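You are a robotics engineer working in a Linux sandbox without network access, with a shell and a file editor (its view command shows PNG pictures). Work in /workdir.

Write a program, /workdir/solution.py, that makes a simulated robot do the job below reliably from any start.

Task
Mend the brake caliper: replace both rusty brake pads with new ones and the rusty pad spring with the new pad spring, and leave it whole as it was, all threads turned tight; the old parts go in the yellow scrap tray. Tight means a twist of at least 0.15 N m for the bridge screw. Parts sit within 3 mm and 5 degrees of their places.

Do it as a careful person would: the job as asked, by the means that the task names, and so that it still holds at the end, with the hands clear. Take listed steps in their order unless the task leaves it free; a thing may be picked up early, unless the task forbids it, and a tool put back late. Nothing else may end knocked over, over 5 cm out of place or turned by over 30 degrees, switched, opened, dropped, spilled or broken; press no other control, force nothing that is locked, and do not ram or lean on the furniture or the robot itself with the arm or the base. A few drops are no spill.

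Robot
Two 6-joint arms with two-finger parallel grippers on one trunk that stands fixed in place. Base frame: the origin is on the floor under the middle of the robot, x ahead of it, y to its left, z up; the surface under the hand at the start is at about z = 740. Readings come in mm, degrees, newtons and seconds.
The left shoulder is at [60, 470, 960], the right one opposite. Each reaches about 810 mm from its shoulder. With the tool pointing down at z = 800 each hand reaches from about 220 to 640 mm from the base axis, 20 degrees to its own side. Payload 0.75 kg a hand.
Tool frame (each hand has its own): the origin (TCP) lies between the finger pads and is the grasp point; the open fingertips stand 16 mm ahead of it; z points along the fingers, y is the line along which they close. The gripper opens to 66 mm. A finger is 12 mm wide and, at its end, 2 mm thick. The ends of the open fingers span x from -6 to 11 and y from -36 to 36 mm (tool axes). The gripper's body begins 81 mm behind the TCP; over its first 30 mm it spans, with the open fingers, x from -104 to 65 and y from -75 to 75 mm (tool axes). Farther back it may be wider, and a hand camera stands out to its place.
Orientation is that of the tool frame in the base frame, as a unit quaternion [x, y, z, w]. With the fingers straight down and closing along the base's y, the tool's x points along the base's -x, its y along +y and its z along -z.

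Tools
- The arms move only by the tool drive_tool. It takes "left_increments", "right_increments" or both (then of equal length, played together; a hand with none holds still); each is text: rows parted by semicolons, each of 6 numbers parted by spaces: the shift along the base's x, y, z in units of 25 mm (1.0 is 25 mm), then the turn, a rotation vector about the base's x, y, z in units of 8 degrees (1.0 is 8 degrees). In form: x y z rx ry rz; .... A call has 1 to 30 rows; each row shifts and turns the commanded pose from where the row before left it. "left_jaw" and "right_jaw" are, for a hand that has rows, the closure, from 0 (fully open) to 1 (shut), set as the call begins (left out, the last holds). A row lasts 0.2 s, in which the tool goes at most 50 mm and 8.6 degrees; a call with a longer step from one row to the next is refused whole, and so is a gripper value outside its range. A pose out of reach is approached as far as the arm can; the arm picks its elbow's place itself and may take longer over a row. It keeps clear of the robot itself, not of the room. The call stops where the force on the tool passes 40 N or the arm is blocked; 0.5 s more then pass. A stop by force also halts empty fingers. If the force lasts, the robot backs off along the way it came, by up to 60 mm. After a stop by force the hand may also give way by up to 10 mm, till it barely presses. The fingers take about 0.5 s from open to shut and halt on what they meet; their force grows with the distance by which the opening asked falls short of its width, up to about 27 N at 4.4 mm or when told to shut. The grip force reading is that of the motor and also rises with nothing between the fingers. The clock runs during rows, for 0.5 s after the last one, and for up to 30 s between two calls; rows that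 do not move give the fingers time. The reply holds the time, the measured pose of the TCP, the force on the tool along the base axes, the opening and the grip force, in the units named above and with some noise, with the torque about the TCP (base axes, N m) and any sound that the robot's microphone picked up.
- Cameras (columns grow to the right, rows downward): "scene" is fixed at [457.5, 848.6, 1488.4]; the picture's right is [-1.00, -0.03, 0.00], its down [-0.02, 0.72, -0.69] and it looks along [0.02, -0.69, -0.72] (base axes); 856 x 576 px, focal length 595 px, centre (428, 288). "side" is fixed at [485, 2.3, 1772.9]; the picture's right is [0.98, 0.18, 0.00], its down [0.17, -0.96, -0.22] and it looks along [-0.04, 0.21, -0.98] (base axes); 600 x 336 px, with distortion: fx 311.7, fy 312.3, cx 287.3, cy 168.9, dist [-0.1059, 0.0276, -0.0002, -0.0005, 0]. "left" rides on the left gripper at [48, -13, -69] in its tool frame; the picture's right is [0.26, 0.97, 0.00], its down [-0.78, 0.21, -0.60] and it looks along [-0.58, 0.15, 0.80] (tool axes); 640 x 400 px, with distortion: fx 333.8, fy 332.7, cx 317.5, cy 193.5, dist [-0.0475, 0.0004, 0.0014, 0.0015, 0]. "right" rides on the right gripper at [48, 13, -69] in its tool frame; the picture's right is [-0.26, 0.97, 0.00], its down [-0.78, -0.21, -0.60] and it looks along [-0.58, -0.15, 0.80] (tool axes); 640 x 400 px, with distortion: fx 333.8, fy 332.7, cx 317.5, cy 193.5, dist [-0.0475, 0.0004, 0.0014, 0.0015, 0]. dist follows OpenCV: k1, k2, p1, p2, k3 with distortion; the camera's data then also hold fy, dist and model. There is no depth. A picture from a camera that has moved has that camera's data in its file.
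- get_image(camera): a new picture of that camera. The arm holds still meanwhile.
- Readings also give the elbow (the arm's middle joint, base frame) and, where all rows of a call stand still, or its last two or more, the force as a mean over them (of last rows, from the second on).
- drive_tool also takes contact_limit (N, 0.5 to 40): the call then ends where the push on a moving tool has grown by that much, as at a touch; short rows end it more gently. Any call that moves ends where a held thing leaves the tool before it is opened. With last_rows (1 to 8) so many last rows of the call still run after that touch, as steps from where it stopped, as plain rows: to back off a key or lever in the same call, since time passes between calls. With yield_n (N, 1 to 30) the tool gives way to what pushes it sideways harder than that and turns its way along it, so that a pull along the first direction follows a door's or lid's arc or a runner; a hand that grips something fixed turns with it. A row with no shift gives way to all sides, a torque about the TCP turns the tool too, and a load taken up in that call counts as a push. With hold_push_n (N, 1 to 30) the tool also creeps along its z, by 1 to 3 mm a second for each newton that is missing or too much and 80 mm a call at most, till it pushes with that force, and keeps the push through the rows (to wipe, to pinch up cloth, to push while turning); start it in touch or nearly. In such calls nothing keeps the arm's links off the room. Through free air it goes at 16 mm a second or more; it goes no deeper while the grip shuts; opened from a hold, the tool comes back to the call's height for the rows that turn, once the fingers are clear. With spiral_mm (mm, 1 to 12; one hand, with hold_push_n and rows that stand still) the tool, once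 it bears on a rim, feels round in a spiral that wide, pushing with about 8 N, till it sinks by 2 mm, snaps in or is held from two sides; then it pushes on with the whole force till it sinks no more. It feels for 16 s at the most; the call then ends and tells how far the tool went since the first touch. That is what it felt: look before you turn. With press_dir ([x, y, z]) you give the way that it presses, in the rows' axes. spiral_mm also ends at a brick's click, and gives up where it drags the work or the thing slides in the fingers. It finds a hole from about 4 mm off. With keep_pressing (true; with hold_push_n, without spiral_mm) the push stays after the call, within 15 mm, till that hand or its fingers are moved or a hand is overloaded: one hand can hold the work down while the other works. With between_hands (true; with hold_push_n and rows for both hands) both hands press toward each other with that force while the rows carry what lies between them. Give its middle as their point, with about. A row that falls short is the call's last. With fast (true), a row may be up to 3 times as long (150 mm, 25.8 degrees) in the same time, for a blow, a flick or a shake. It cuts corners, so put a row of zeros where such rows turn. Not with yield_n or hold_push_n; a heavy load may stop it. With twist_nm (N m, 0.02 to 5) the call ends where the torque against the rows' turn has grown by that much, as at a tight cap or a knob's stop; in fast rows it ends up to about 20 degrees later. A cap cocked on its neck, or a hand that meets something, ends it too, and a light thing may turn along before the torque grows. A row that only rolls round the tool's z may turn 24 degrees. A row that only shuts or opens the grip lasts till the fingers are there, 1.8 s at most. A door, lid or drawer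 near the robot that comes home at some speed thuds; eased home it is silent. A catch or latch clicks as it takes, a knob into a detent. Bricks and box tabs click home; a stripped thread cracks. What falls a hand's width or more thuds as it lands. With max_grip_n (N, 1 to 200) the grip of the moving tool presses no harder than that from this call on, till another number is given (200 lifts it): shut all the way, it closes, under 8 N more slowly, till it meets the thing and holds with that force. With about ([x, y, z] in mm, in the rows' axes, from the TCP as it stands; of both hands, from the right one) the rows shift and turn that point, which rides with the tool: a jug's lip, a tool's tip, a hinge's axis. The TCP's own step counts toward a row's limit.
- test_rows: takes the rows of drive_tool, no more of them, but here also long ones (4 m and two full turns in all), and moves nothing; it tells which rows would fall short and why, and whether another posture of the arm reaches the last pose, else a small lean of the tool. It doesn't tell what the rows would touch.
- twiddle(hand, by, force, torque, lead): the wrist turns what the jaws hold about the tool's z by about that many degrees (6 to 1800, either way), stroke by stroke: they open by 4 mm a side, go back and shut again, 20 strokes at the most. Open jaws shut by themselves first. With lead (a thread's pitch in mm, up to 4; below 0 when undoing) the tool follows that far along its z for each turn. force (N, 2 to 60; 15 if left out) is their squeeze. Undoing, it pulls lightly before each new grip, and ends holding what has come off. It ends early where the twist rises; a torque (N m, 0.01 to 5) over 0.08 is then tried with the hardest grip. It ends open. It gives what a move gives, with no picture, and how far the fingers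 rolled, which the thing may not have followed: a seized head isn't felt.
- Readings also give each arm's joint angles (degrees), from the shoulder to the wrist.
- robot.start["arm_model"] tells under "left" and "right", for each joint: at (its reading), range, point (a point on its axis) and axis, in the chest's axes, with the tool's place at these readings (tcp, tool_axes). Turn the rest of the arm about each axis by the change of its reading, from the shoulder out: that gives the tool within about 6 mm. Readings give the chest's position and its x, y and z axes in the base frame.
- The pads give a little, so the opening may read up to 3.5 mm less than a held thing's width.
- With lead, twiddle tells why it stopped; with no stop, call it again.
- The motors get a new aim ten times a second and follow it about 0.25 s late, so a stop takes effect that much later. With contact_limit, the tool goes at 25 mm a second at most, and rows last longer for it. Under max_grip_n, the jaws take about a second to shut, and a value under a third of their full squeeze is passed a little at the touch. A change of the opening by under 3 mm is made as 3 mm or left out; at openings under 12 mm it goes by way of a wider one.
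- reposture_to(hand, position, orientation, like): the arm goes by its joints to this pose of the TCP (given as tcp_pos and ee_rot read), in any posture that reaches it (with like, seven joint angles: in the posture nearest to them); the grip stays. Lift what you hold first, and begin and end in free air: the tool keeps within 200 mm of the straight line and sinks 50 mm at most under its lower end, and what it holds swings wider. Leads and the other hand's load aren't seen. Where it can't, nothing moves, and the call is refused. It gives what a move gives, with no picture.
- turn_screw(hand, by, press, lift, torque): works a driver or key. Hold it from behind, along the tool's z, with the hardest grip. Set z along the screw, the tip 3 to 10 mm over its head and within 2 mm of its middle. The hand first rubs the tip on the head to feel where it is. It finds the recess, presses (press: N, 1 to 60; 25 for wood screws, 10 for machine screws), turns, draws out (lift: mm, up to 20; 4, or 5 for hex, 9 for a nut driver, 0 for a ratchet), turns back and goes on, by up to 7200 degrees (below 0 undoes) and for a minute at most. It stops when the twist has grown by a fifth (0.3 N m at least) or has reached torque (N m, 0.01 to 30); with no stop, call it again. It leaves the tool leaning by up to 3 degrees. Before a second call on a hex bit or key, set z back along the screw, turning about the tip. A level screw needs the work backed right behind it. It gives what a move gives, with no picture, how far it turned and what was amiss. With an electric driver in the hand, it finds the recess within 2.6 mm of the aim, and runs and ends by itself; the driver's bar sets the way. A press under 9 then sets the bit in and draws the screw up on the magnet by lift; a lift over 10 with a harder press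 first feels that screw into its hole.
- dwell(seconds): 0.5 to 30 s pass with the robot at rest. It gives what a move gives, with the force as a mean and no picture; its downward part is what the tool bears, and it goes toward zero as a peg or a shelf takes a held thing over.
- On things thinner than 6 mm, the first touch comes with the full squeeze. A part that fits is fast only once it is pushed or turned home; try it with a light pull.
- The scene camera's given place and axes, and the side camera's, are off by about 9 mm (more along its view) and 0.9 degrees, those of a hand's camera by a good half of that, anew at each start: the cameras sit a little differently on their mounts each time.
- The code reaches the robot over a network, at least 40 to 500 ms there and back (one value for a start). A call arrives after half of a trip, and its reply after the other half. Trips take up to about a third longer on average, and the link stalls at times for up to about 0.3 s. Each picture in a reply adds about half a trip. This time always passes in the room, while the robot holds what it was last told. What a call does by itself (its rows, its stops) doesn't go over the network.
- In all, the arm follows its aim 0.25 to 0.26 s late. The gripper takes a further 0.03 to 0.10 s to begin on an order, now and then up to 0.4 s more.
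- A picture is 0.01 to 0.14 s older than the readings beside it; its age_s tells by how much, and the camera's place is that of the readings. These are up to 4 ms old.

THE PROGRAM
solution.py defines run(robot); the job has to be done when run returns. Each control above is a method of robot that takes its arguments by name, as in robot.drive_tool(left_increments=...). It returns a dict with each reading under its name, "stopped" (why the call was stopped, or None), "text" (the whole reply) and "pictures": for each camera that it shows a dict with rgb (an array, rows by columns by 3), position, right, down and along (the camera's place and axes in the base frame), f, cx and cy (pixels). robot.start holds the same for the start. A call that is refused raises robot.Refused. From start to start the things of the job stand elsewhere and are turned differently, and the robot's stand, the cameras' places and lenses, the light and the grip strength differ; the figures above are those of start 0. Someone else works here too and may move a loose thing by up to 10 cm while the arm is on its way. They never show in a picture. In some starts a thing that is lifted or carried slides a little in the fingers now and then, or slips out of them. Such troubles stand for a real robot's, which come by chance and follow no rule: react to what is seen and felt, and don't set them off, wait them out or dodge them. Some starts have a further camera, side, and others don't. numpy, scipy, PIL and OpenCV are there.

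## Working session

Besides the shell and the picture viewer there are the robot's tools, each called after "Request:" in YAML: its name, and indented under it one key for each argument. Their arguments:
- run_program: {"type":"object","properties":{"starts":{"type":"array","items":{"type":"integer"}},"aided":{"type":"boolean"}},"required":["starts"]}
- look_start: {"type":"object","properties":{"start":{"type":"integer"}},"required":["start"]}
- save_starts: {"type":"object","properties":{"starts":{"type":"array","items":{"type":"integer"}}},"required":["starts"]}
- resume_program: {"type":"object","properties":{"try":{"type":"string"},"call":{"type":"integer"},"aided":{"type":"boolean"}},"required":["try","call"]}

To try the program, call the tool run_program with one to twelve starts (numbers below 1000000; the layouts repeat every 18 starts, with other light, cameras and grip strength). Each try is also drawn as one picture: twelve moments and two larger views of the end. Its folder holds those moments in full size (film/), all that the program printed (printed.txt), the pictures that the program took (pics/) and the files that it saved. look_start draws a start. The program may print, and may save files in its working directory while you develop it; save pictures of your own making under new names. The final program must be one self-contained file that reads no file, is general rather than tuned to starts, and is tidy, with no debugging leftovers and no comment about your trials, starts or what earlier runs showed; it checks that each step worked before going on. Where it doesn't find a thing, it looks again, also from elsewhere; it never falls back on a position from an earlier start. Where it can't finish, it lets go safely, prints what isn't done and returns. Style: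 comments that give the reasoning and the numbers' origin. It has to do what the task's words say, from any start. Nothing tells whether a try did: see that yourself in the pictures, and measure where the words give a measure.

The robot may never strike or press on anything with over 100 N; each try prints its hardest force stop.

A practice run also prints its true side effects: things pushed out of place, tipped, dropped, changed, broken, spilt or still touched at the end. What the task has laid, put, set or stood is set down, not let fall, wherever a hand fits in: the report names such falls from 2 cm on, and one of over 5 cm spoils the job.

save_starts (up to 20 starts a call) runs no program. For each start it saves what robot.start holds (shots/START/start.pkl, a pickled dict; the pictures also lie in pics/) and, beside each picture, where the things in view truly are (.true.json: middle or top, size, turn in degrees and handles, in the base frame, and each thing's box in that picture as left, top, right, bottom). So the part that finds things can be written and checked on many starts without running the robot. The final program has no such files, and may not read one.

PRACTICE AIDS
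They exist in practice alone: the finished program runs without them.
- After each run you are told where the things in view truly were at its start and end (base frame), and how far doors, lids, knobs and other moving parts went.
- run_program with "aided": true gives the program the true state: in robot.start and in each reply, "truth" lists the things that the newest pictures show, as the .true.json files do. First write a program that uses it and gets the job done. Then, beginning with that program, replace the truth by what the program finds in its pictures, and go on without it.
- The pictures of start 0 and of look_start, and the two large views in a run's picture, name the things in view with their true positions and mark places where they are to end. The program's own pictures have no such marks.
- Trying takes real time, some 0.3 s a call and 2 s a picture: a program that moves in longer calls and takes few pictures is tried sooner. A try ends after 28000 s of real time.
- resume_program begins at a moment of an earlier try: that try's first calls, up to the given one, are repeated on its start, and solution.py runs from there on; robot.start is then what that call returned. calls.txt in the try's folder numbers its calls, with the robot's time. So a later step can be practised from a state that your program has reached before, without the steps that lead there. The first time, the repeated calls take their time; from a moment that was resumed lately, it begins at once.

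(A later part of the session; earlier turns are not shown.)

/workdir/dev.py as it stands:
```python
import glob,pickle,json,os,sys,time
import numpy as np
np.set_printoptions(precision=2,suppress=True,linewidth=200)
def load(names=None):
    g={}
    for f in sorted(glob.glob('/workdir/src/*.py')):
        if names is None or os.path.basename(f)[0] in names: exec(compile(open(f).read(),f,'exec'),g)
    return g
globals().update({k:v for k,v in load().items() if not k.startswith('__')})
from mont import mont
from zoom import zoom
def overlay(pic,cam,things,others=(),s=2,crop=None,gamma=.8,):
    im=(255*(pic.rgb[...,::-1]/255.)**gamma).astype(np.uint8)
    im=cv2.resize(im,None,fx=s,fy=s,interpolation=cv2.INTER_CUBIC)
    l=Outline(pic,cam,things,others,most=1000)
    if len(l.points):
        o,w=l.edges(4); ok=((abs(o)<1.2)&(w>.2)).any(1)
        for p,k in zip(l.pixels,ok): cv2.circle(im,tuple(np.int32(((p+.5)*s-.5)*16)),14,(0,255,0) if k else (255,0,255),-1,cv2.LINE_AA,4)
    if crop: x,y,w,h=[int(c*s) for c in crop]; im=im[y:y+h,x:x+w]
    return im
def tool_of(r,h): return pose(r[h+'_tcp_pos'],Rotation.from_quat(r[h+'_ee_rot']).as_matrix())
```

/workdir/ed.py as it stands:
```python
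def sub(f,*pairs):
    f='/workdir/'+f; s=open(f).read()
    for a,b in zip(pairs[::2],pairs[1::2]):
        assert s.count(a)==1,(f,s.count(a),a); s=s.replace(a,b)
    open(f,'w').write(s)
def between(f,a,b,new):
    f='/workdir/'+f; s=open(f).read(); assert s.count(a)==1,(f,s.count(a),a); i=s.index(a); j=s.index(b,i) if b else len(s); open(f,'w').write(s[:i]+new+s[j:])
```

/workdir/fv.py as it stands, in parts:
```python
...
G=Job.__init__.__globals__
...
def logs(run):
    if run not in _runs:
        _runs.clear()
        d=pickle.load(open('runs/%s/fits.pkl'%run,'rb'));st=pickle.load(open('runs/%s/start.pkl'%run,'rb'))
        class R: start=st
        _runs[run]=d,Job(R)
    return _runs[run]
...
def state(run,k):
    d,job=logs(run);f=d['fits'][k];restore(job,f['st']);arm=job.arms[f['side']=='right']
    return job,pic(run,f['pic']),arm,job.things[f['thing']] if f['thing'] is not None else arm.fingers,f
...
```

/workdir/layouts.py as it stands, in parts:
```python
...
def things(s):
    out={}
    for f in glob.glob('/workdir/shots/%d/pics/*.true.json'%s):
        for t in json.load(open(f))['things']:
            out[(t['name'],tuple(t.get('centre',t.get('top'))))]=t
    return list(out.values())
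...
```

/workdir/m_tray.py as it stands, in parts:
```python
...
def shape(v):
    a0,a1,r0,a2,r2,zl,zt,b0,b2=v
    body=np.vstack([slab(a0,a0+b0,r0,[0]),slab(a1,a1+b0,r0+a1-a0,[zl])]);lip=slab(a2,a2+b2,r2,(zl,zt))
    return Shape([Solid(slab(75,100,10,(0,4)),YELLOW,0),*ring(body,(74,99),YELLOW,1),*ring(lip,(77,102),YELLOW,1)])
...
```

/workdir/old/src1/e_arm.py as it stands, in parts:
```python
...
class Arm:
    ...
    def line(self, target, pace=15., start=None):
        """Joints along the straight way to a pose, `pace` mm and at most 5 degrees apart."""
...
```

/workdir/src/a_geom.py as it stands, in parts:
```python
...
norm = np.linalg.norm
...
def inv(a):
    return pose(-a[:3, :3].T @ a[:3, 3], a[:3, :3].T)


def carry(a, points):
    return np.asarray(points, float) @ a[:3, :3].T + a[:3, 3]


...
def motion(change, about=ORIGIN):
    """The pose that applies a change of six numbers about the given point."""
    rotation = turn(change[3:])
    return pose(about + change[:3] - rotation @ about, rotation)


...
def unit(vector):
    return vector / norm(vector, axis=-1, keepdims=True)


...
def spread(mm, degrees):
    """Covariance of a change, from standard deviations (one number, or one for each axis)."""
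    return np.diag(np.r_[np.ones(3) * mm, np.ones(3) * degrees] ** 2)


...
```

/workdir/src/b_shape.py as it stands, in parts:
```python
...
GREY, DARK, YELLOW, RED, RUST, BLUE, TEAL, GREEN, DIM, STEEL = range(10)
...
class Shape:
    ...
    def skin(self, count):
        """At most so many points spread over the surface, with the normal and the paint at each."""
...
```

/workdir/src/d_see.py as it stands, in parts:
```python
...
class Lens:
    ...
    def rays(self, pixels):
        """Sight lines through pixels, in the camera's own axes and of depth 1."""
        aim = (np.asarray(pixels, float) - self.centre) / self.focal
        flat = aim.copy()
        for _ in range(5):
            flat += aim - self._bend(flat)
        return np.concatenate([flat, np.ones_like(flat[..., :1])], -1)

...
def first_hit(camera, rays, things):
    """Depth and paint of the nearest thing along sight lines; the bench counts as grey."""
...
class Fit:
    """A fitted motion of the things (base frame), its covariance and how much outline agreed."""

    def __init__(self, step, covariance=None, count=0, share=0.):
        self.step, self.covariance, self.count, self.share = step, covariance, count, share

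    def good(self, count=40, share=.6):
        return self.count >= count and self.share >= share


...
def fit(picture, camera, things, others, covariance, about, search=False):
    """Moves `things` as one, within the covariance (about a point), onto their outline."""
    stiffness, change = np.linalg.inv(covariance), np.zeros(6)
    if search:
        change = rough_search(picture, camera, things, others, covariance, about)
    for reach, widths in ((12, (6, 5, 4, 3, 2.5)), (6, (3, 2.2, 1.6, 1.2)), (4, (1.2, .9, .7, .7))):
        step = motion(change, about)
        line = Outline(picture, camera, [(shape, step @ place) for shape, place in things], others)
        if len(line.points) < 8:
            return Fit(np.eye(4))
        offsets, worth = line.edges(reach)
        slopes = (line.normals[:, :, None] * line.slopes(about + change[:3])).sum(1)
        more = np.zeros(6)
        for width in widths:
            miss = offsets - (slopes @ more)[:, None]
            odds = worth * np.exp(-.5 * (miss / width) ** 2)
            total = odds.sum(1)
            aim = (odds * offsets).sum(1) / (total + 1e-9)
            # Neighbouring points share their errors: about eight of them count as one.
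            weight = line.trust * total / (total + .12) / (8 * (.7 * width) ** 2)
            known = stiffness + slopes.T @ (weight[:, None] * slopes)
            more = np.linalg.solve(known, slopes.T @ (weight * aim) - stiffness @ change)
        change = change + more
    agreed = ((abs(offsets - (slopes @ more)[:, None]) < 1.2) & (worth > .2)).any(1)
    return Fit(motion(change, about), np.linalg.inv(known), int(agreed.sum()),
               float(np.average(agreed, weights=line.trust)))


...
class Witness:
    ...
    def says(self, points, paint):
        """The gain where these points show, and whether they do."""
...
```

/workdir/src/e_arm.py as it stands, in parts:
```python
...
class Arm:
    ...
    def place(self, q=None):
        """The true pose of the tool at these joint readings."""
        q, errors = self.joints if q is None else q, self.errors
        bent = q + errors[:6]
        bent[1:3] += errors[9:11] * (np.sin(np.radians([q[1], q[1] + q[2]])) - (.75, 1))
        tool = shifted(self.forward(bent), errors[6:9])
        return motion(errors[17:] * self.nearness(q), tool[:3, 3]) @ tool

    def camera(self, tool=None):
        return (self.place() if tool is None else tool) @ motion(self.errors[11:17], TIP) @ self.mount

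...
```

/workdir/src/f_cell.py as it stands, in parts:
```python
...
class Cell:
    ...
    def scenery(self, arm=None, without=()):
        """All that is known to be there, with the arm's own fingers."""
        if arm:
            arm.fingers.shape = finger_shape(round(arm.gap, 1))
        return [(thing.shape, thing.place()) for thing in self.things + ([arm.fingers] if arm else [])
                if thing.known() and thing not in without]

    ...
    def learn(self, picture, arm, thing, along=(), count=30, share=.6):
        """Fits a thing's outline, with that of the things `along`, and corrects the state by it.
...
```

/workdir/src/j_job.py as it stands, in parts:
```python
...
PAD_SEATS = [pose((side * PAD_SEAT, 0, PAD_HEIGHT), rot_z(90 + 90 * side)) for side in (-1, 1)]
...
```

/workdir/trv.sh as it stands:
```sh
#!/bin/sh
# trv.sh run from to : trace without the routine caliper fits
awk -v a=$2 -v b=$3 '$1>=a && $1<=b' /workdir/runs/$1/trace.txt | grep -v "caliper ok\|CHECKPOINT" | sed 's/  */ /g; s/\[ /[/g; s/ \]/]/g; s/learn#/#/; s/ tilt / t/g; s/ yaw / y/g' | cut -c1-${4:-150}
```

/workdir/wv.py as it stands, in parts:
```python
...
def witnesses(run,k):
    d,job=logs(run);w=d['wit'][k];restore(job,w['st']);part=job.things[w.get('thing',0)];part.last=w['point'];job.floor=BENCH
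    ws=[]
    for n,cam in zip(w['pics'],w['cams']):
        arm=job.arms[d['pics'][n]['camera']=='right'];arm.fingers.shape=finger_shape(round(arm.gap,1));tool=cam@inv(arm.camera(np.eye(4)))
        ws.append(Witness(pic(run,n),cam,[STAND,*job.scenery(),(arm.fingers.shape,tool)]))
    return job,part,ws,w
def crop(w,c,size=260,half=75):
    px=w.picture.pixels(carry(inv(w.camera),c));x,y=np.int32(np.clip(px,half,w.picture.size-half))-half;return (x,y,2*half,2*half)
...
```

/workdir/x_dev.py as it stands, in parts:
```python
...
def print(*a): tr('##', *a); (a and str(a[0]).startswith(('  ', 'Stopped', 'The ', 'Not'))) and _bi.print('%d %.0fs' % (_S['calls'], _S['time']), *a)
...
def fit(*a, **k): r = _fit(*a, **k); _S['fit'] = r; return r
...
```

```bash
cd /workdir && cat > t_n2.py <<'EOF'
from wv import *
rows=[]
for run,k in [('044_start22',0),('044_start22',5),('044_start22',20),('039_start2',0)]:
    job,part,ws,w=witnesses(run,k);row=[]
    for seat in PAD_SEATS:
        P=job.caliper.place()@seat
        print(run,k,[(r.count,round(r.share,2)) for r in [fit(x.picture,x.camera,[(part.shape,P)],x.others,spread(3,4),P[:3,3]) for x in ws]])
    for x in ws:
        row.append(cv2.resize(overlay(x.picture,x.camera,[(part.shape,P)],x.others,2,crop(x,P[:3,3]+(0,0,20),half=55)),(220,220)))
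    rows.append(np.hstack(row))
cv2.imwrite('v/a.png',np.vstack([np.hstack(rows[:2]),np.hstack(rows[2:])]))
EOF
python3 t_n2.py; ./trv.sh 044_start18 555 570 150;  ./trv.sh 044_start18 785 800 150; ./trv.sh 044_start18 415 425 150; grep -c "find scrap tray" runs/0*/trace.txt | grep -v ":1$"
```

```text
044_start22 0 [(12, 0.68), (13, 0.35), (28, 0.7)]
044_start22 0 [(49, 0.86), (33, 0.91), (47, 0.67)]
044_start22 5 [(1, 0.17), (22, 0.78), (32, 0.83)]
044_start22 5 [(53, 0.89), (34, 0.97), (51, 0.79)]
044_start22 20 [(12, 0.43), (13, 0.78), (21, 0.51)]
044_start22 20 [(21, 0.68), (47, 0.8), (30, 0.92)]
039_start2 0 [(42, 0.87), (36, 0.99), (48, 0.75)]
039_start2 0 [(21, 0.78), (21, 0.93), (51, 0.92)]
 557 1179 settle True 2 [-0.2 1. 0.7 -0.1 0.1 -0.2]
 558 1179 #121 p113 l rusty pad ok 126/0.82 d 0.2/0.1 at [-150.9 -125. 33.1] y100 t0 ERR [-0.9 0. 1.1] y0 t0
 559 1181 settle True 0 [0.8 -0.6 0.6 -0.2 -0.3 -0.1]
 560 1183 shut 4.4 force 32
 562 1186 settle True 1 [-0.2 -0.9 0.5 -0.6 -0.5 0.2]
 563 1186 #122 p114 l rusty pad ok 105/0.81 d 0.8/0.3 at [-150.5 -123.5 62.6] y100 t1 ERR [-0.5 0.5 0.6] y0 t1
 567 1203 #123 p115 l scrap tray ok 83/0.95 d 2.3/0.3 at [9.3 280.1 21.1] y2 t0 ERR [-0.7 0.1 1.1] y0 t0
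 567 1203 #124 p115 l rusty pad ok 106/0.89 d 0.1/0.3 at [35.3 334.8 86.4] y42 t0 ERR [-0.7 -0.2 0.4] y0 t0
 567 1203 find scrap tray
 785 1704 #154 p164 l rusty pad ok 77/0.82 d 0.2/0.1 at [-151.8 -123.5 33.3] y80 t0 ERR [-0.8 0.5 1.3] y-0 t0
 787 1707 settle True 1 [0.3 -0.5 1.9 -0.3 -0.1 -0.2]
 788 1707 #155 p165 l rusty pad ok 97/0.75 d 0.2/0.0 at [-151.9 -123.6 33.2] y80 t0 ERR [-0.9 0.4 1.2] y-0 t0
 790 1709 settle True 1 [-0.3 1.2 0.4 0. 0. 0.5]
 791 1711 shut 4.4 force 33
 793 1714 settle True 1 [-0.1 0.4 -0.7 -0.3 -0.3 0.1]
 794 1714 #156 p166 l rusty pad ok 90/0.78 d 1.0/0.3 at [-151.6 -125.4 63.9] y79 t1 ERR [-0.6 0.6 -0.1] y0 t1
 798 1731 #157 p167 l scrap tray ok 85/0.93 d 1.9/0.3 at [9.4 280.2 21.1] y2 t0 ERR [-0.6 0.2 1.1] y0 t0
 798 1731 #158 p167 l rusty pad ok 104/0.89 d 0.1/0.1 at [37. 336.8 88.] y42 t0 ERR [0. -0.2 0.] y0 t1
 798 1731 find scrap tray
 424 910 REPLY drive_tool stopped in row 27 (left hand): the held thing left the tool; the commanded pose is now the measured one | heard: thud, thud 
 425 911 ## the rusty pad slipped out of the fingers; trying again
 425 911 find scrap tray
runs/026_start2/trace.txt:0
runs/030_start17/trace.txt:0
runs/031_start6/trace.txt:0
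runs/044_start18/trace.txt:6
```

View /workdir/v/a.png

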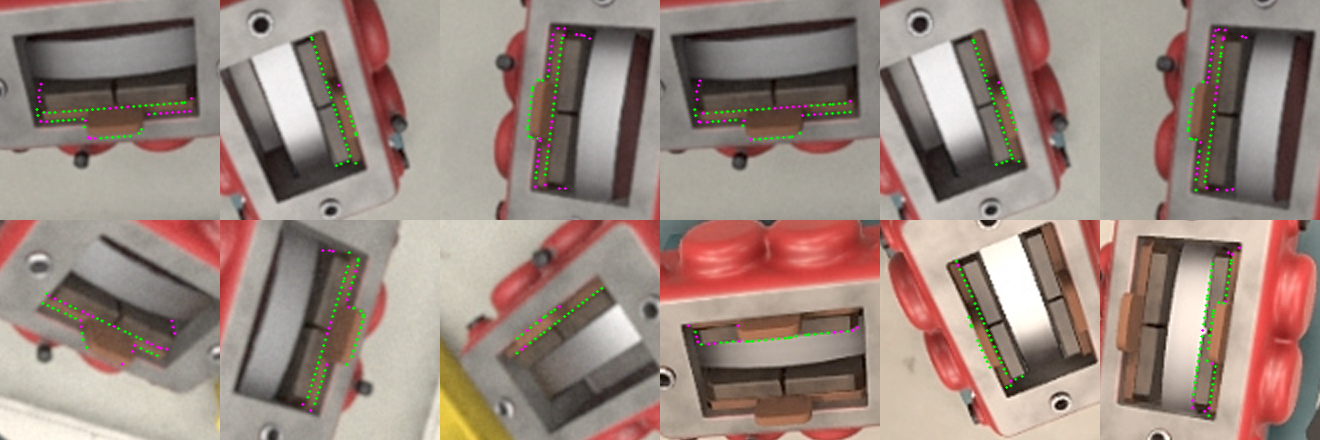

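```bash
cd /workdir && O=-g python3 wv.py 044_start22:0 044_start22:20 && cat > /tmp/t.py <<'EOF'
from fv import *
job,p,arm,thing,f=state('044_start18',124)
paints=first_hit(arm.camera(),p.rays(p.grid.reshape(-1,2)),job.scenery(arm))[1].reshape(p.grid.shape[:2])
e=paints==YELLOW;s=p.paint[YELLOW][2::4,2::4]>.5
print(e.sum(),s.sum(),(e&s).sum()/(e|s).sum())
im=np.hstack([np.uint8(p.rgb[...,::-1]),cv2.resize(np.uint8(np.dstack([e,s,s])*255),(640,400),interpolation=0)])
a=cv2.imread('v/wv.png');cv2.imwrite('v/a.png',np.vstack([a,cv2.resize(im,(a.shape[1],400))]))
EOF
PYTHONPATH=. python3 /tmp/t.py
```

```text
044_start22:0 1s true ([493.0, 51.0, 816.0], 0) clusters [[507.0, 51.0, 832.0]] found [([480.0, 52.0, 822.0], [0.76, -0.05, -0.65])]
044_start22:20 1s true ([493.0, 51.0, 816.0], 0) clusters [[507.0, 51.0, 838.0]] found []Traceback (most recent call last):
  File "/tmp/t.py", line 1, in <module>
    from fv import *
  File "/workdir/fv.py", line 2, in <module>
    from dev import *
  File "/workdir/dev.py", line 9, in <module>
    globals().update({k:v for k,v in load().items() if not k.startswith('__')})
                                     ~~~~^^
  File "/workdir/dev.py", line 7, in load
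    if names is None or os.path.basename(f)[0] in names: exec(compile(open(f).read(),f,'exec'),g)
                                                         ~~~~^^^^^^^^^^^^^^^^^^^^^^^^^^^^^^^^^^^^
  File "/workdir/src/a_geom.py", line 5, in <module>
    import cv2
ModuleNotFoundError: No module named 'cv2'
```

View /workdir/v/a.png

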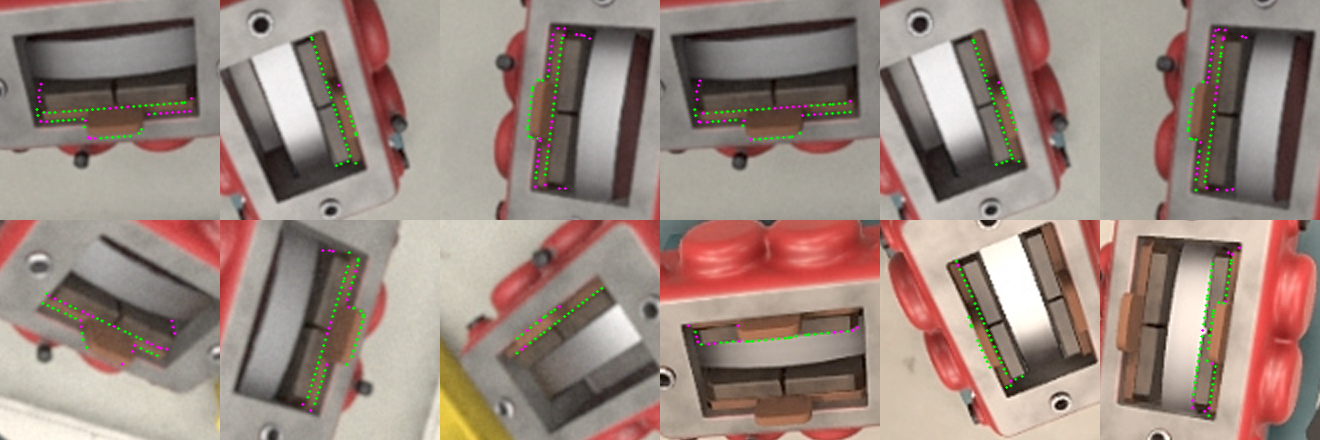

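```bash
cd /workdir && cp /tmp/t.py t_tmp.py && python3 t_tmp.py
```

```text
3324 3498 0.6614710180224063
```

View /workdir/v/a.png

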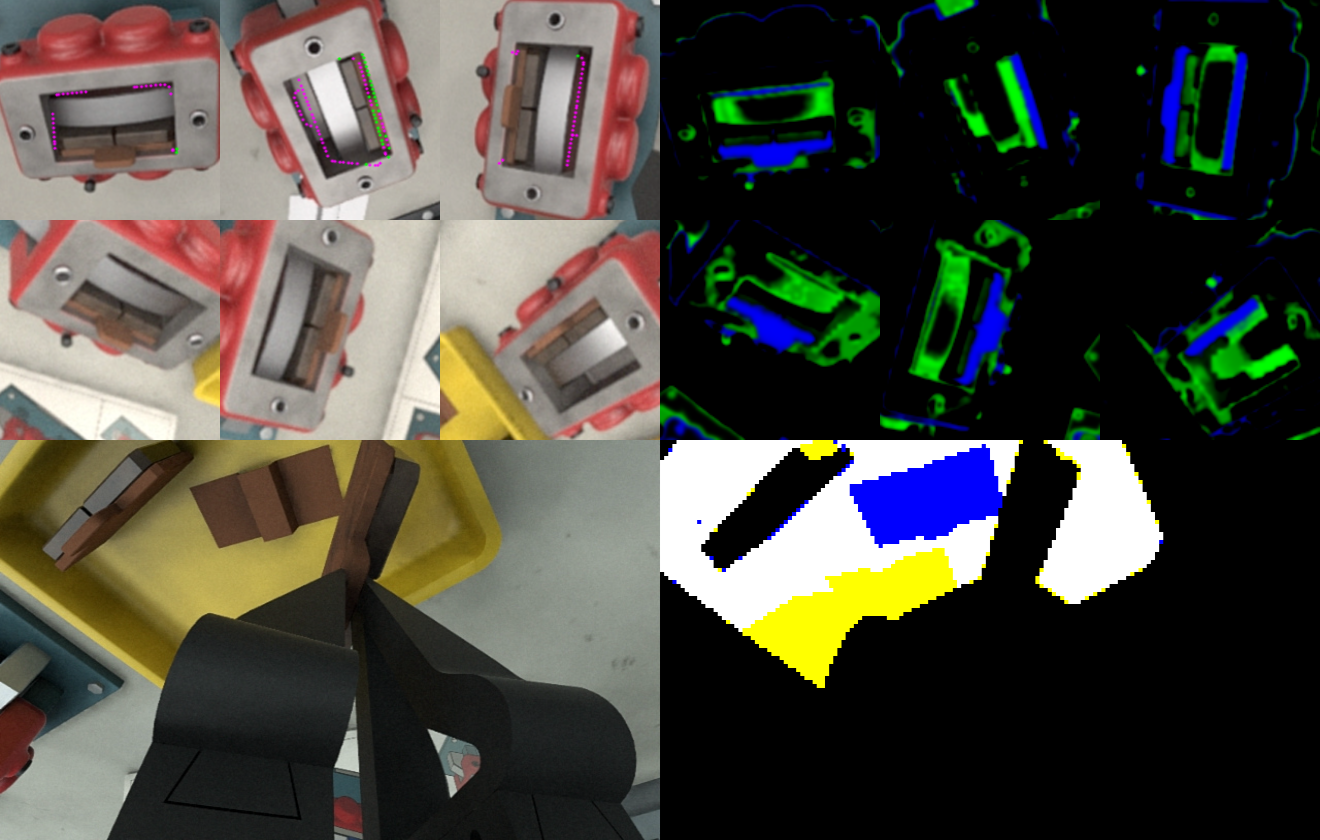

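```bash
cd /workdir && ./trv.sh 044_start18 385 415 150 | grep -v "settle\|shut"; cat > t_tmp.py <<'EOF'
from fv import *
import glob
out=[]
for r in sorted(glob.glob('runs/044*')):
    run=r[5:];d,job=logs(run);row=[]
    for k,f in enumerate(d['fits'][:-2]):
        if f['thing']==3 and d['fits'][k+1]['pic']==f['pic']:
            job,p,arm,thing,_=state(run,k+2)
            job,p,arm,thing,_=state(run,k+1)
            paints=first_hit(arm.camera(),p.rays(p.grid.reshape(-1,2)),job.scenery(arm))[1].reshape(p.grid.shape[:2])
            e=paints==YELLOW;s=p.paint[YELLOW][2::4,2::4]>.5
            v=(e&s).sum()/(e|s).sum();row.append('%d:%.2f%s'%(f['call'],v,'' if f['ok'] else '*'))
            if v<.75 and len(out)<2: out.append(np.hstack([np.uint8(p.rgb[...,::-1]),cv2.resize(np.uint8(np.dstack([e,s,s])*255),(640,400),interpolation=0)]))
    print(run,*row)
cv2.imwrite('v/a.png',cv2.resize(out[0],None,fx=.8,fy=.8))
EOF
python3 t_tmp.py
```

```text
 385 819 #96 p74 l rusty pad ok 85/0.84 d 0.1/0.0 at [-18.5 0. 76.] y-0 t0 ERR [0.5 0. 0.] y-0 t0
 393 830 #97 p75 l rusty pad ok 78/0.83 d 0.9/0.2 at [-17.5 1.1 140.4] y-0 t0 ERR [0.5 0.1 0.4] y-0 t0
 396 838 #98 p76 l scrap tray ok 88/0.98 d 1.5/0.2 at [9. 280.1 21.4] y2 t0 ERR [-1. 0.1 1.4] y0 t0
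 396 838 #99 p76 l rusty pad ok 103/0.88 d 0.3/0.2 at [35.4 335.4 86.9] y42 t0 ERR [-0.6 -0.6 -0.1] y0 t1
 396 838 find scrap tray
044_start18 333:0.96 336:0.94 365:0.91 368:0.89 396:0.66 567:0.66 798:0.66
044_start20 440:0.94 443:0.91 471:0.96 474:0.89 508:0.85 511:0.85
044_start22 482:0.93 485:0.91 513:0.96 516:0.95
044_start23 475:0.90 478:0.91 534:0.92 537:0.91 599:0.95 602:0.96
044_start25 422:0.94 425:0.93 451:0.94 454:0.91 487:0.75 490:0.76
044_start27 432:0.93 435:0.93 495:0.90 498:0.90 559:0.97 562:0.95
044_start30 479:0.92 482:0.93 542:0.90 545:0.89 611:0.97 614:0.95
044_start33 469:0.95 472:0.93 504:0.78 507:0.77 539:0.86 542:0.86
044_start37 409:0.93 411:0.92 474:0.91 477:0.91 541:0.96 544:0.95
044_start52 527:0.92 530:0.92 590:0.89 593:0.87 625:0.88 628:0.86
```

View /workdir/v/a.png

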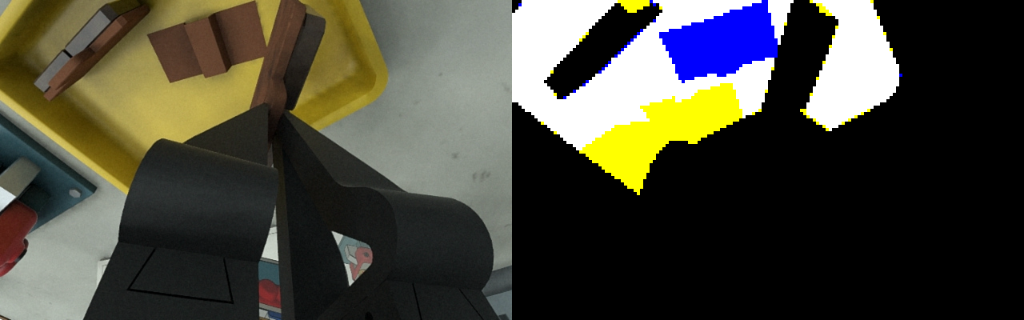

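```bash
cd /workdir && for s in 18 25 33; do grep -A12 "set_down scrap tray" runs/044_start$s/trace.txt | grep "set_down\|release" | sed 's/  */ /g' | cut -c1-150; done; ./trv.sh 044_start18 325 350 170; cat > t_tmp.py <<'EOF'
from fv import *
for run in ('044_start18','044_start25'):
    d,job=logs(run);last=None
    for f in d['fits']:
        t=[(x['centre'],x['yaw']) for x in f['truth'] or [] if x['name']=='rusty pad spring']
        if t and t!=last and f['call']<620: print(run,f['call'],t);last=t
EOF
python3 t_tmp.py
```

```text
 333 738 set_down scrap tray [ 31.9 -35.9 4. ] 160
 338 744 release at [ 43.7 245.4 11.3] yaw 162 tilt 0 ERR [ 1.7 0.4 -23.7] yaw 0 tilt 0 lead [ 0.1 1.3 0.4 0.1 -0.4 -0. ]
 365 789 set_down scrap tray [-48.2 -36. 36. ] -180
 371 796 release at [-34.9 241.7 35.3] yaw -178 tilt 1 ERR [ 0.1 -0.3 -27.7] yaw 0 tilt 1 lead [-0.4 1.9 -0.3 0.3 -0.5 -0.2]
 863 1898 set_down scrap tray [16. 36. 36.] 80
 422 855 set_down scrap tray [-32.1 0.3 4. ] -20
 427 861 release at [-21.5 278.1 11.4] yaw -18 tilt 0 ERR [ 0.5 -0.9 -24.6] yaw -0 tilt 0 lead [-0.1 1.4 -0.3 -0. -0.3 -0.2]
 451 902 set_down scrap tray [ 47.7 -36. 36. ] 0
 457 909 release at [ 63.1 246.3 36. ] yaw 3 tilt 1 ERR [ 5.1 1.3 -25. ] yaw 1 tilt 0 lead [-0.2 1.7 0.4 0.2 -0. 0.4]
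 487 962 set_down scrap tray [-16.2 72.1 36. ] 80
 493 969 release at [ -7.1 352. 36.9] yaw 82 tilt 0 ERR [ 3.9 -2. -26.1] yaw 0 tilt 1 lead [-0.2 1.8 0.4 -0.1 -1. 0.2]
 469 1082 set_down scrap tray [-31.9 -36.1 4. ] -20
 474 1090 release at [-19.9 240.9 11.8] yaw -18 tilt 1 ERR [ 0.1 -2.1 -27.2] yaw 0 tilt 0 lead [ 0.3 1.5 -0.6 -0.2 0.3 0.5]
 504 1151 set_down scrap tray [48.1 36. 36. ] -180
 510 1160 release at [ 60.3 316.1 36.4] yaw -178 tilt 1 ERR [ 2.3 -1.9 -28.6] yaw -0 tilt 0 lead [ 0.3 1.1 1.2 -0.4 -0.5 0. ]
 539 1218 set_down scrap tray [-31.8 54. 36. ] 140
 545 1227 release at [-22.2 332.9 35.7] yaw 142 tilt 0 ERR [ -2.2 -0.1 -28.3] yaw 0 tilt 1 lead [-0.3 1.7 -0.2 0.4 -0.4 0.3]
 325 722 #72 p60 l rusty spring NO 40/0.52 d 0.0/0.0 at [0. -0. 96.3] y-180 t0 ERR [0. -0. 0.3] y0 t0
 326 724 settle True 0 [-0.1 -0.9 0.2 -0.3 -0.3 0.2]
 328 727 shut 20.7 force 33
 329 729 settle True 0 [1.3 -0.3 3.1 -0.1 -0.3 0.1]
 330 729 #73 p61 l rusty spring ok 116/0.82 d 1.0/0.5 at [-0.8 1.3 122.1] y180 t0 ERR [0.2 0.3 1.1] y-0 t0
 333 738 #74 p62 l scrap tray ok 82/1.00 d 1.9/0.3 at [9.7 279.6 21.4] y2 t0 ERR [-0.3 -0.4 1.4] y0 t0
 333 738 #75 p62 l rusty spring ok 138/0.95 d 0.1/0.1 at [41.9 244. 62.7] y162 t0 ERR [-0.1 0. 0.7] y-0 t0
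 333 738 set_down scrap tray [31.9 -35.9 4.] 160
 336 741 #76 p63 l scrap tray ok 55/1.00 d 0.3/0.0 at [9.8 279.6 21.3] y2 t0 ERR [-0.2 -0.4 1.3] y0 t0
 336 741 #77 p63 l rusty spring ok 143/0.97 d 0.0/0.3 at [42.5 244.6 35.7] y162 t0 ERR [0.5 -0.4 0.7] y-0 t0
 337 742 settle True 0 [0.3 0.4 0.4 -0. -0.2 -0.2]
 338 744 release at [43.7 245.4 11.3] y162 t0 ERR [1.7 0.4 -23.7] y0 t0 lead [0.1 1.3 0.4 0.1 -0.4 -0.]
 342 749 ## scrap the first rusty pad
 344 753 #78 p64 l scrap tray ok 138/0.97 d 0.6/0.1 at [9.7 279.6 21.4] y2 t0 ERR [-0.3 -0.4 1.4] y0 t0
 344 753 pick rusty pad left w 4.5 x0.0 lean 5 [-36. 53. 55. -1. 67. 53.] at [18.5 0. 76.] y-180 t0 ERR [0.5 0. 0.] y0 t0
 348 762 #80 p65 l rusty pad ok 59/0.93 d 0.1/0.0 at [18.5 0. 76.] y180 t0 ERR [0.5 0. 0.] y-0 t0
 350 764 #82 p66 l rusty pad ok 87/0.95 d 0.1/0.0 at [18.5 0. 76.] y180 t0 ERR [0.5 0. 0.] y-0 t0
044_start18 9 [([475.0, 150.0, 836.0], -90.0)]
044_start18 330 [([474.0, 151.0, 861.0], -90.0)]
044_start18 333 [([517.0, 394.0, 802.0], -108.0)]
044_start18 336 [([517.0, 395.0, 775.0], -108.0)]
044_start18 344 [([518.0, 393.0, 750.0], -107.0)]
044_start18 377 [([486.0, 451.0, 750.0], -107.0)]
044_start25 8 [([475.0, 50.0, 836.0], -90.0)]
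044_start25 390 [([475.0, 49.0, 836.0], -90.0)]
044_start25 418 [([474.0, 50.0, 862.0], -90.0)]
044_start25 422 [([452.0, 327.0, 803.0], -108.0)]
044_start25 425 [([453.0, 329.0, 776.0], -108.0)]
044_start25 433 [([454.0, 326.0, 750.0], -109.0)]
044_start25 503 [([479.0, 274.0, 750.0], -108.0)]
```

```bash
cd /workdir && cat > /tmp/e2.py <<'EOF'
from ed import *
sub('src/d_see.py',
'''    """A fitted motion of the things (base frame), its covariance and how much outline agreed."""

    def __init__(self, step, covariance=None, count=0, share=0.):
        self.step, self.covariance, self.count, self.share = step, covariance, count, share
''','''    """A fitted motion of the things (base frame), its covariance and how much outline agreed.

    `ends` is the share in the direction where it is least: a bar's sides agree even if it has slid."""

    def __init__(self, step, covariance=None, count=0, share=0., ends=0.):
        self.step, self.covariance, self.count, self.share, self.ends = step, covariance, count, share, ends
''',
'''    return Fit(motion(change, about), np.linalg.inv(known), int(agreed.sum()),
               float(np.average(agreed, weights=line.trust)))
''','''    angles = np.radians(np.arange(0, 180, 15))
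    facing = line.trust * (np.c_[np.cos(angles), np.sin(angles)] @ line.normals.T) ** 4
    return Fit(motion(change, about), np.linalg.inv(known), int(agreed.sum()),
               float(np.average(agreed, weights=line.trust)), ((facing @ agreed + 1) / (facing.sum(1) + 1)).min())
''')
EOF
python3 - < /tmp/e2.py && cat > t_ends.py <<'EOF'
from fv import *
import re,collections
out=collections.defaultdict(list)
f0=G['fit'];last={}
def f1(*a,**k): last['r']=f0(*a,**k);return last['r']
G['fit']=f1
for run in sys.argv[1:]:
    d,job=logs(run);err={}
    for l in open('runs/%s/trace.txt'%run):
        m=re.search(r'learn#(\d+) .*ERR \[([^\]]*)\]',l)
        if m: err[int(m[1])]=norm(np.array(m[2].split(),float))
    for k,f in enumerate(d['fits']):
        if f['thing'] is None or not f['ok'] or (f['thing']==0 and k%4): continue
        job,p,arm,thing,f=state(run,k)
        job.learn(p,arm,thing,[job.things[i] for i in f['along']],**f['k']);r=last['r']
        where='held' if isinstance(thing.base,Arm) else thing.base.name if thing.base else 'bench'
        out[thing.name,where,err.get(k,0)>8].append((r.ends,r.share,run[-2:],k))
for key in sorted(out):
    v=sorted(out[key]);print(key,len(v),'pct',np.percentile([x[0] for x in v],[5,25,50,100]).round(2),' '.join('%.2f/%.2f(%s:%d)'%x for x in v[:3]))
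EOF
export OMP_NUM_THREADS=1; (python3 t_ends.py 044_start18 044_start20 044_start23 044_start25 044_start27 > m1.txt &  python3 t_ends.py 044_start30 044_start33 044_start37 044_start52 039_start21 039_start31 > m2.txt; wait); cat m1.txt; echo; cat m2.txt
```

```text
('bridge', 'bench', np.False_) 17 pct [0.56 0.75 0.87 1.  ] 0.41/0.78(25:163) 0.60/0.77(25:164) 0.68/0.94(27:165)
('bridge', 'bench', np.True_) 4 pct [0.17 0.18 0.19 0.38] 0.16/0.64(18:222) 0.18/0.70(18:221) 0.20/0.58(18:219)
('bridge', 'caliper', np.False_) 15 pct [0.45 0.57 0.77 1.  ] 0.39/0.90(20:59) 0.47/0.79(23:59) 0.47/0.93(27:63)
('bridge', 'held', np.False_) 22 pct [0.8  0.85 0.9  1.  ] 0.74/0.90(25:167) 0.80/0.91(20:167) 0.81/0.90(23:182)
('bridge', 'held', np.True_) 3 pct [0.14 0.15 0.16 0.16] 0.14/0.78(18:223) 0.16/0.73(18:225) 0.16/0.77(18:227)
('caliper', 'bench', False) 174 pct [0.61 0.74 0.81 0.99] 0.56/0.62(18:260) 0.58/0.66(18:332) 0.59/0.66(18:400)
('first screw', 'caliper', np.False_) 81 pct [0.67 0.76 0.87 1.  ] 0.61/0.76(20:177) 0.63/0.82(25:187) 0.65/0.81(18:37)
('hex key', 'bench', False) 20 pct [0.97 0.99 1.   1.  ] 0.96/0.97(18:16) 0.97/0.97(18:19) 0.98/0.98(27:18)
('new pad', 'bench', np.False_) 18 pct [0.9  0.95 0.99 1.  ] 0.65/0.93(18:191) 0.94/0.95(18:189) 0.94/0.98(18:170)
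('new pad', 'caliper', np.False_) 20 pct [0.63 0.77 0.89 0.98] 0.51/0.81(20:122) 0.64/0.90(25:149) 0.64/0.90(25:123)
('new pad', 'held', np.False_) 54 pct [0.68 0.76 0.83 0.99] 0.54/0.59(27:142) 0.60/0.66(27:145) 0.68/0.73(20:115)
('new pad', 'rack', np.False_) 35 pct [0.77 0.84 0.89 1.  ] 0.73/0.87(23:138) 0.74/0.88(27:134) 0.78/0.92(23:144)
('new pad', 'rack', np.True_) 1 pct [0.4 0.4 0.4 0.4] 0.40/0.67(23:141)
('new spring', 'bench', np.False_) 24 pct [0.82 0.87 0.9  1.  ] 0.80/0.88(20:151) 0.82/0.87(23:162) 0.83/0.93(18:208)
('new spring', 'bench', np.True_) 1 pct [0.92 0.92 0.92 0.92] 0.92/0.97(23:20)
('new spring', 'caliper', np.False_) 10 pct [0.87 0.9  0.93 1.  ] 0.86/0.94(20:160) 0.88/0.95(25:161) 0.89/0.94(23:172)
('new spring', 'held', np.False_) 22 pct [0.73 0.8  0.82 0.89] 0.66/0.76(20:156) 0.73/0.88(20:158) 0.75/0.85(23:170)
('rack', 'bench', False) 47 pct [0.61 0.78 0.9  1.  ] 0.47/0.82(18:185) 0.50/0.69(20:14) 0.58/0.87(18:183)
('rusty pad', 'bench', np.False_) 37 pct [0.68 0.82 0.9  1.  ] 0.66/0.92(18:153) 0.68/0.87(18:141) 0.69/0.75(18:155)
('rusty pad', 'caliper', np.False_) 31 pct [0.38 0.59 0.77 0.97] 0.31/0.91(18:92) 0.34/0.82(25:96) 0.43/0.87(20:92)
('rusty pad', 'held', np.False_) 51 pct [0.67 0.78 0.87 0.98] 0.62/0.63(20:101) 0.64/0.65(18:151) 0.65/0.66(20:98)
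('rusty pad', 'rack', np.False_) 5 pct [0.6  0.71 0.73 0.91] 0.58/0.85(18:130) 0.71/0.79(18:132) 0.73/0.86(18:134)
('rusty spring', 'bench', np.False_) 6 pct [0.82 0.86 0.92 1.  ] 0.81/0.92(23:77) 0.84/0.94(27:77) 0.91/0.97(23:76)
('rusty spring', 'caliper', np.False_) 3 pct [0.31 0.33 0.36 0.5 ] 0.30/0.68(18:68) 0.36/0.64(27:70) 0.50/0.78(27:68)
('rusty spring', 'held', np.False_) 19 pct [0.68 0.74 0.78 0.89] 0.67/0.80(20:71) 0.69/0.84(20:75) 0.69/0.82(18:73)
('scrap tray', 'bench', np.False_) 58 pct [0.5  0.91 0.96 1.  ] 0.10/0.83(25:100) 0.11/0.78(25:98) 0.42/0.67(18:100)
('second screw', 'caliper', np.False_) 81 pct [0.68 0.74 0.87 1.  ] 0.53/0.75(25:213) 0.55/0.78(25:211) 0.61/0.71(23:192)

('bridge', 'bench', np.False_) 24 pct [0.5  0.75 0.91 1.  ] 0.30/0.87(31:162) 0.50/0.84(31:163) 0.52/0.92(37:173)
('bridge', 'caliper', np.False_) 20 pct [0.48 0.91 0.97 1.  ] 0.40/0.85(21:62) 0.49/0.70(21:60) 0.73/0.94(30:62)
('bridge', 'held', np.False_) 30 pct [0.68 0.84 0.89 1.  ] 0.59/0.98(37:176) 0.66/0.83(52:180) 0.71/0.94(52:176)
('caliper', 'bench', False) 91 pct [0.75 0.84 0.89 1.  ] 0.63/0.83(21:152) 0.64/0.86(33:60) 0.71/0.77(37:12)
('first screw', 'caliper', np.False_) 113 pct [0.66 0.75 0.88 1.  ] 0.61/0.78(33:180) 0.62/0.74(52:188) 0.63/0.68(21:38)
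('hex key', 'bench', False) 18 pct [0.6  0.99 1.   1.  ] 0.45/0.66(52:16) 0.62/0.79(52:17) 0.73/0.86(52:18)
('new pad', 'bench', np.False_) 12 pct [0.94 0.97 0.99 1.  ] 0.92/0.93(33:114) 0.96/0.96(21:113) 0.97/0.97(21:114)
('new pad', 'caliper', np.False_) 24 pct [0.56 0.76 0.86 1.  ] 0.51/0.79(37:136) 0.55/0.88(33:126) 0.60/0.87(21:135)
('new pad', 'held', np.False_) 58 pct [0.63 0.74 0.81 1.  ] 0.59/0.64(30:147) 0.59/0.64(31:140) 0.61/0.67(31:143)
('new pad', 'rack', np.False_) 36 pct [0.73 0.88 0.91 1.  ] 0.72/0.87(30:137) 0.73/0.97(37:138) 0.73/0.96(21:106)
('new spring', 'bench', np.False_) 30 pct [0.75 0.83 0.9  1.  ] 0.73/0.78(37:154) 0.74/0.89(21:159) 0.76/0.88(52:161)
('new spring', 'caliper', np.False_) 12 pct [0.87 0.87 0.92 1.  ] 0.87/0.94(30:164) 0.87/0.94(33:164) 0.87/0.93(52:170)
('new spring', 'held', np.False_) 28 pct [0.72 0.76 0.78 0.89] 0.68/0.75(37:168) 0.71/0.84(37:162) 0.73/0.85(33:151)
('rack', 'bench', False) 43 pct [0.7  0.75 0.89 1.  ] 0.56/0.71(33:14) 0.69/0.78(21:13) 0.69/0.77(31:13)
('rusty pad', 'bench', np.False_) 15 pct [0.32 0.92 0.98 1.  ] 0.19/0.88(37:114) 0.37/0.86(37:97) 0.75/0.83(37:98)
('rusty pad', 'caliper', np.False_) 38 pct [0.54 0.63 0.73 0.97] 0.42/0.89(33:96) 0.51/0.74(31:92) 0.55/0.63(30:97)
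('rusty pad', 'held', np.False_) 46 pct [0.68 0.85 0.88 0.98] 0.62/0.79(21:100) 0.67/0.70(21:104) 0.68/0.70(21:102)
('rusty spring', 'bench', np.False_) 13 pct [0.83 0.88 0.92 1.  ] 0.83/0.90(31:73) 0.83/0.94(37:80) 0.85/0.94(37:81)
('rusty spring', 'caliper', np.False_) 3 pct [0.15 0.16 0.18 0.28] 0.15/0.63(33:72) 0.18/0.54(21:71) 0.28/0.51(31:64)
('rusty spring', 'held', np.False_) 26 pct [0.71 0.77 0.81 0.85] 0.70/0.84(37:84) 0.71/0.85(52:87) 0.72/0.83(31:74)
('scrap tray', 'bench', np.False_) 62 pct [0.7  0.92 0.97 1.  ] 0.51/0.93(33:104) 0.68/0.86(30:67) 0.69/0.86(52:79)
('second screw', 'caliper', np.False_) 119 pct [0.69 0.76 0.92 1.  ] 0.65/0.85(21:54) 0.66/0.81(31:51) 0.66/0.83(31:180)
```

```bash
cd /workdir && cat > t_n2.py <<'EOF'
from wv import *
import glob
for r in sorted(glob.glob('runs/0[34]*')):
  run=r[5:];d,job=logs(run)
  for k,w in enumerate(d.get('wit',[])):
    if 'thing' not in w or len(w['pics'])<2: continue
    job,part,ws,w=witnesses(run,k);skin,normals,paints=part.shape.skin(1500);out=[]
    for base,local in part.niches:
        P=base.place()@local
        if norm((P[:3,3]-w['point'])[:2])>150: continue
        g=s=0
        for x in ws:
            facing=(unit(x.camera[:3,3]-P[:3,3])@P[:3,:3]@normals.T).clip(0)*(paints==part.paint)
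            a,b=x.says(carry(P,skin),paints);g+=(a*facing).sum();s+=(b*facing).sum()
        out.append('%.2f/%d'%(g/(s+5),s))
    if out: print(run,k,part.name,*out,'| found',[p[:3,3].round().tolist() for p in w['found']])
EOF
python3 t_n2.py
```

```text
032_start11 0 bridge 0.75/1297 0.76/1297 | found [[471.0, -50.0, 838.0], [474.0, -51.0, 835.0], [707.0, -198.0, 754.0]]
032_start11 3 rusty spring 0.59/586 0.61/564 | found [[458.0, -53.0, 849.0], [449.0, -75.0, 858.0], [642.0, -155.0, 769.0]]
032_start11 4 rusty spring 0.36/1513 0.36/1517 | found [[459.0, -43.0, 840.0], [460.0, -43.0, 839.0], [656.0, -239.0, 776.0]]
039_start19 0 new spring -0.07/1549 -0.04/1545 | found [[592.0, -129.0, 741.0], [484.0, -156.0, 814.0]]
039_start2 0 rusty pad 0.70/115 0.06/79 | found [[496.0, 61.0, 809.0]]
044_start18 0 rusty pad -0.66/115 0.05/98 | found [[390.0, -53.0, 745.0]]
044_start18 1 rusty pad -0.55/122 0.06/97 | found [[574.0, -27.0, 748.0], [692.0, 218.0, 769.0]]
044_start22 0 rusty pad 0.17/88 0.66/113 | found [[480.0, 53.0, 824.0]]
044_start22 5 rusty pad 0.15/90 0.70/111 | found [[480.0, 52.0, 823.0]]
044_start22 10 rusty pad -0.24/86 0.71/112 | found [[486.0, 57.0, 835.0]]
044_start22 15 rusty pad -0.24/85 0.68/116 | found []
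044_start22 20 rusty pad -0.35/85 0.69/113 | found [[487.0, 51.0, 832.0]]
044_start23 0 new pad 0.67/227 -0.40/133 -0.79/317 -0.80/124 | found [[521.0, -309.0, 772.0]]
044_start23 1 new pad -0.05/74 -0.76/106 | found []
044_start23 2 new pad 0.75/290 -0.22/120 -0.83/321 -0.78/105 | found [[500.0, -309.0, 778.0]]
```

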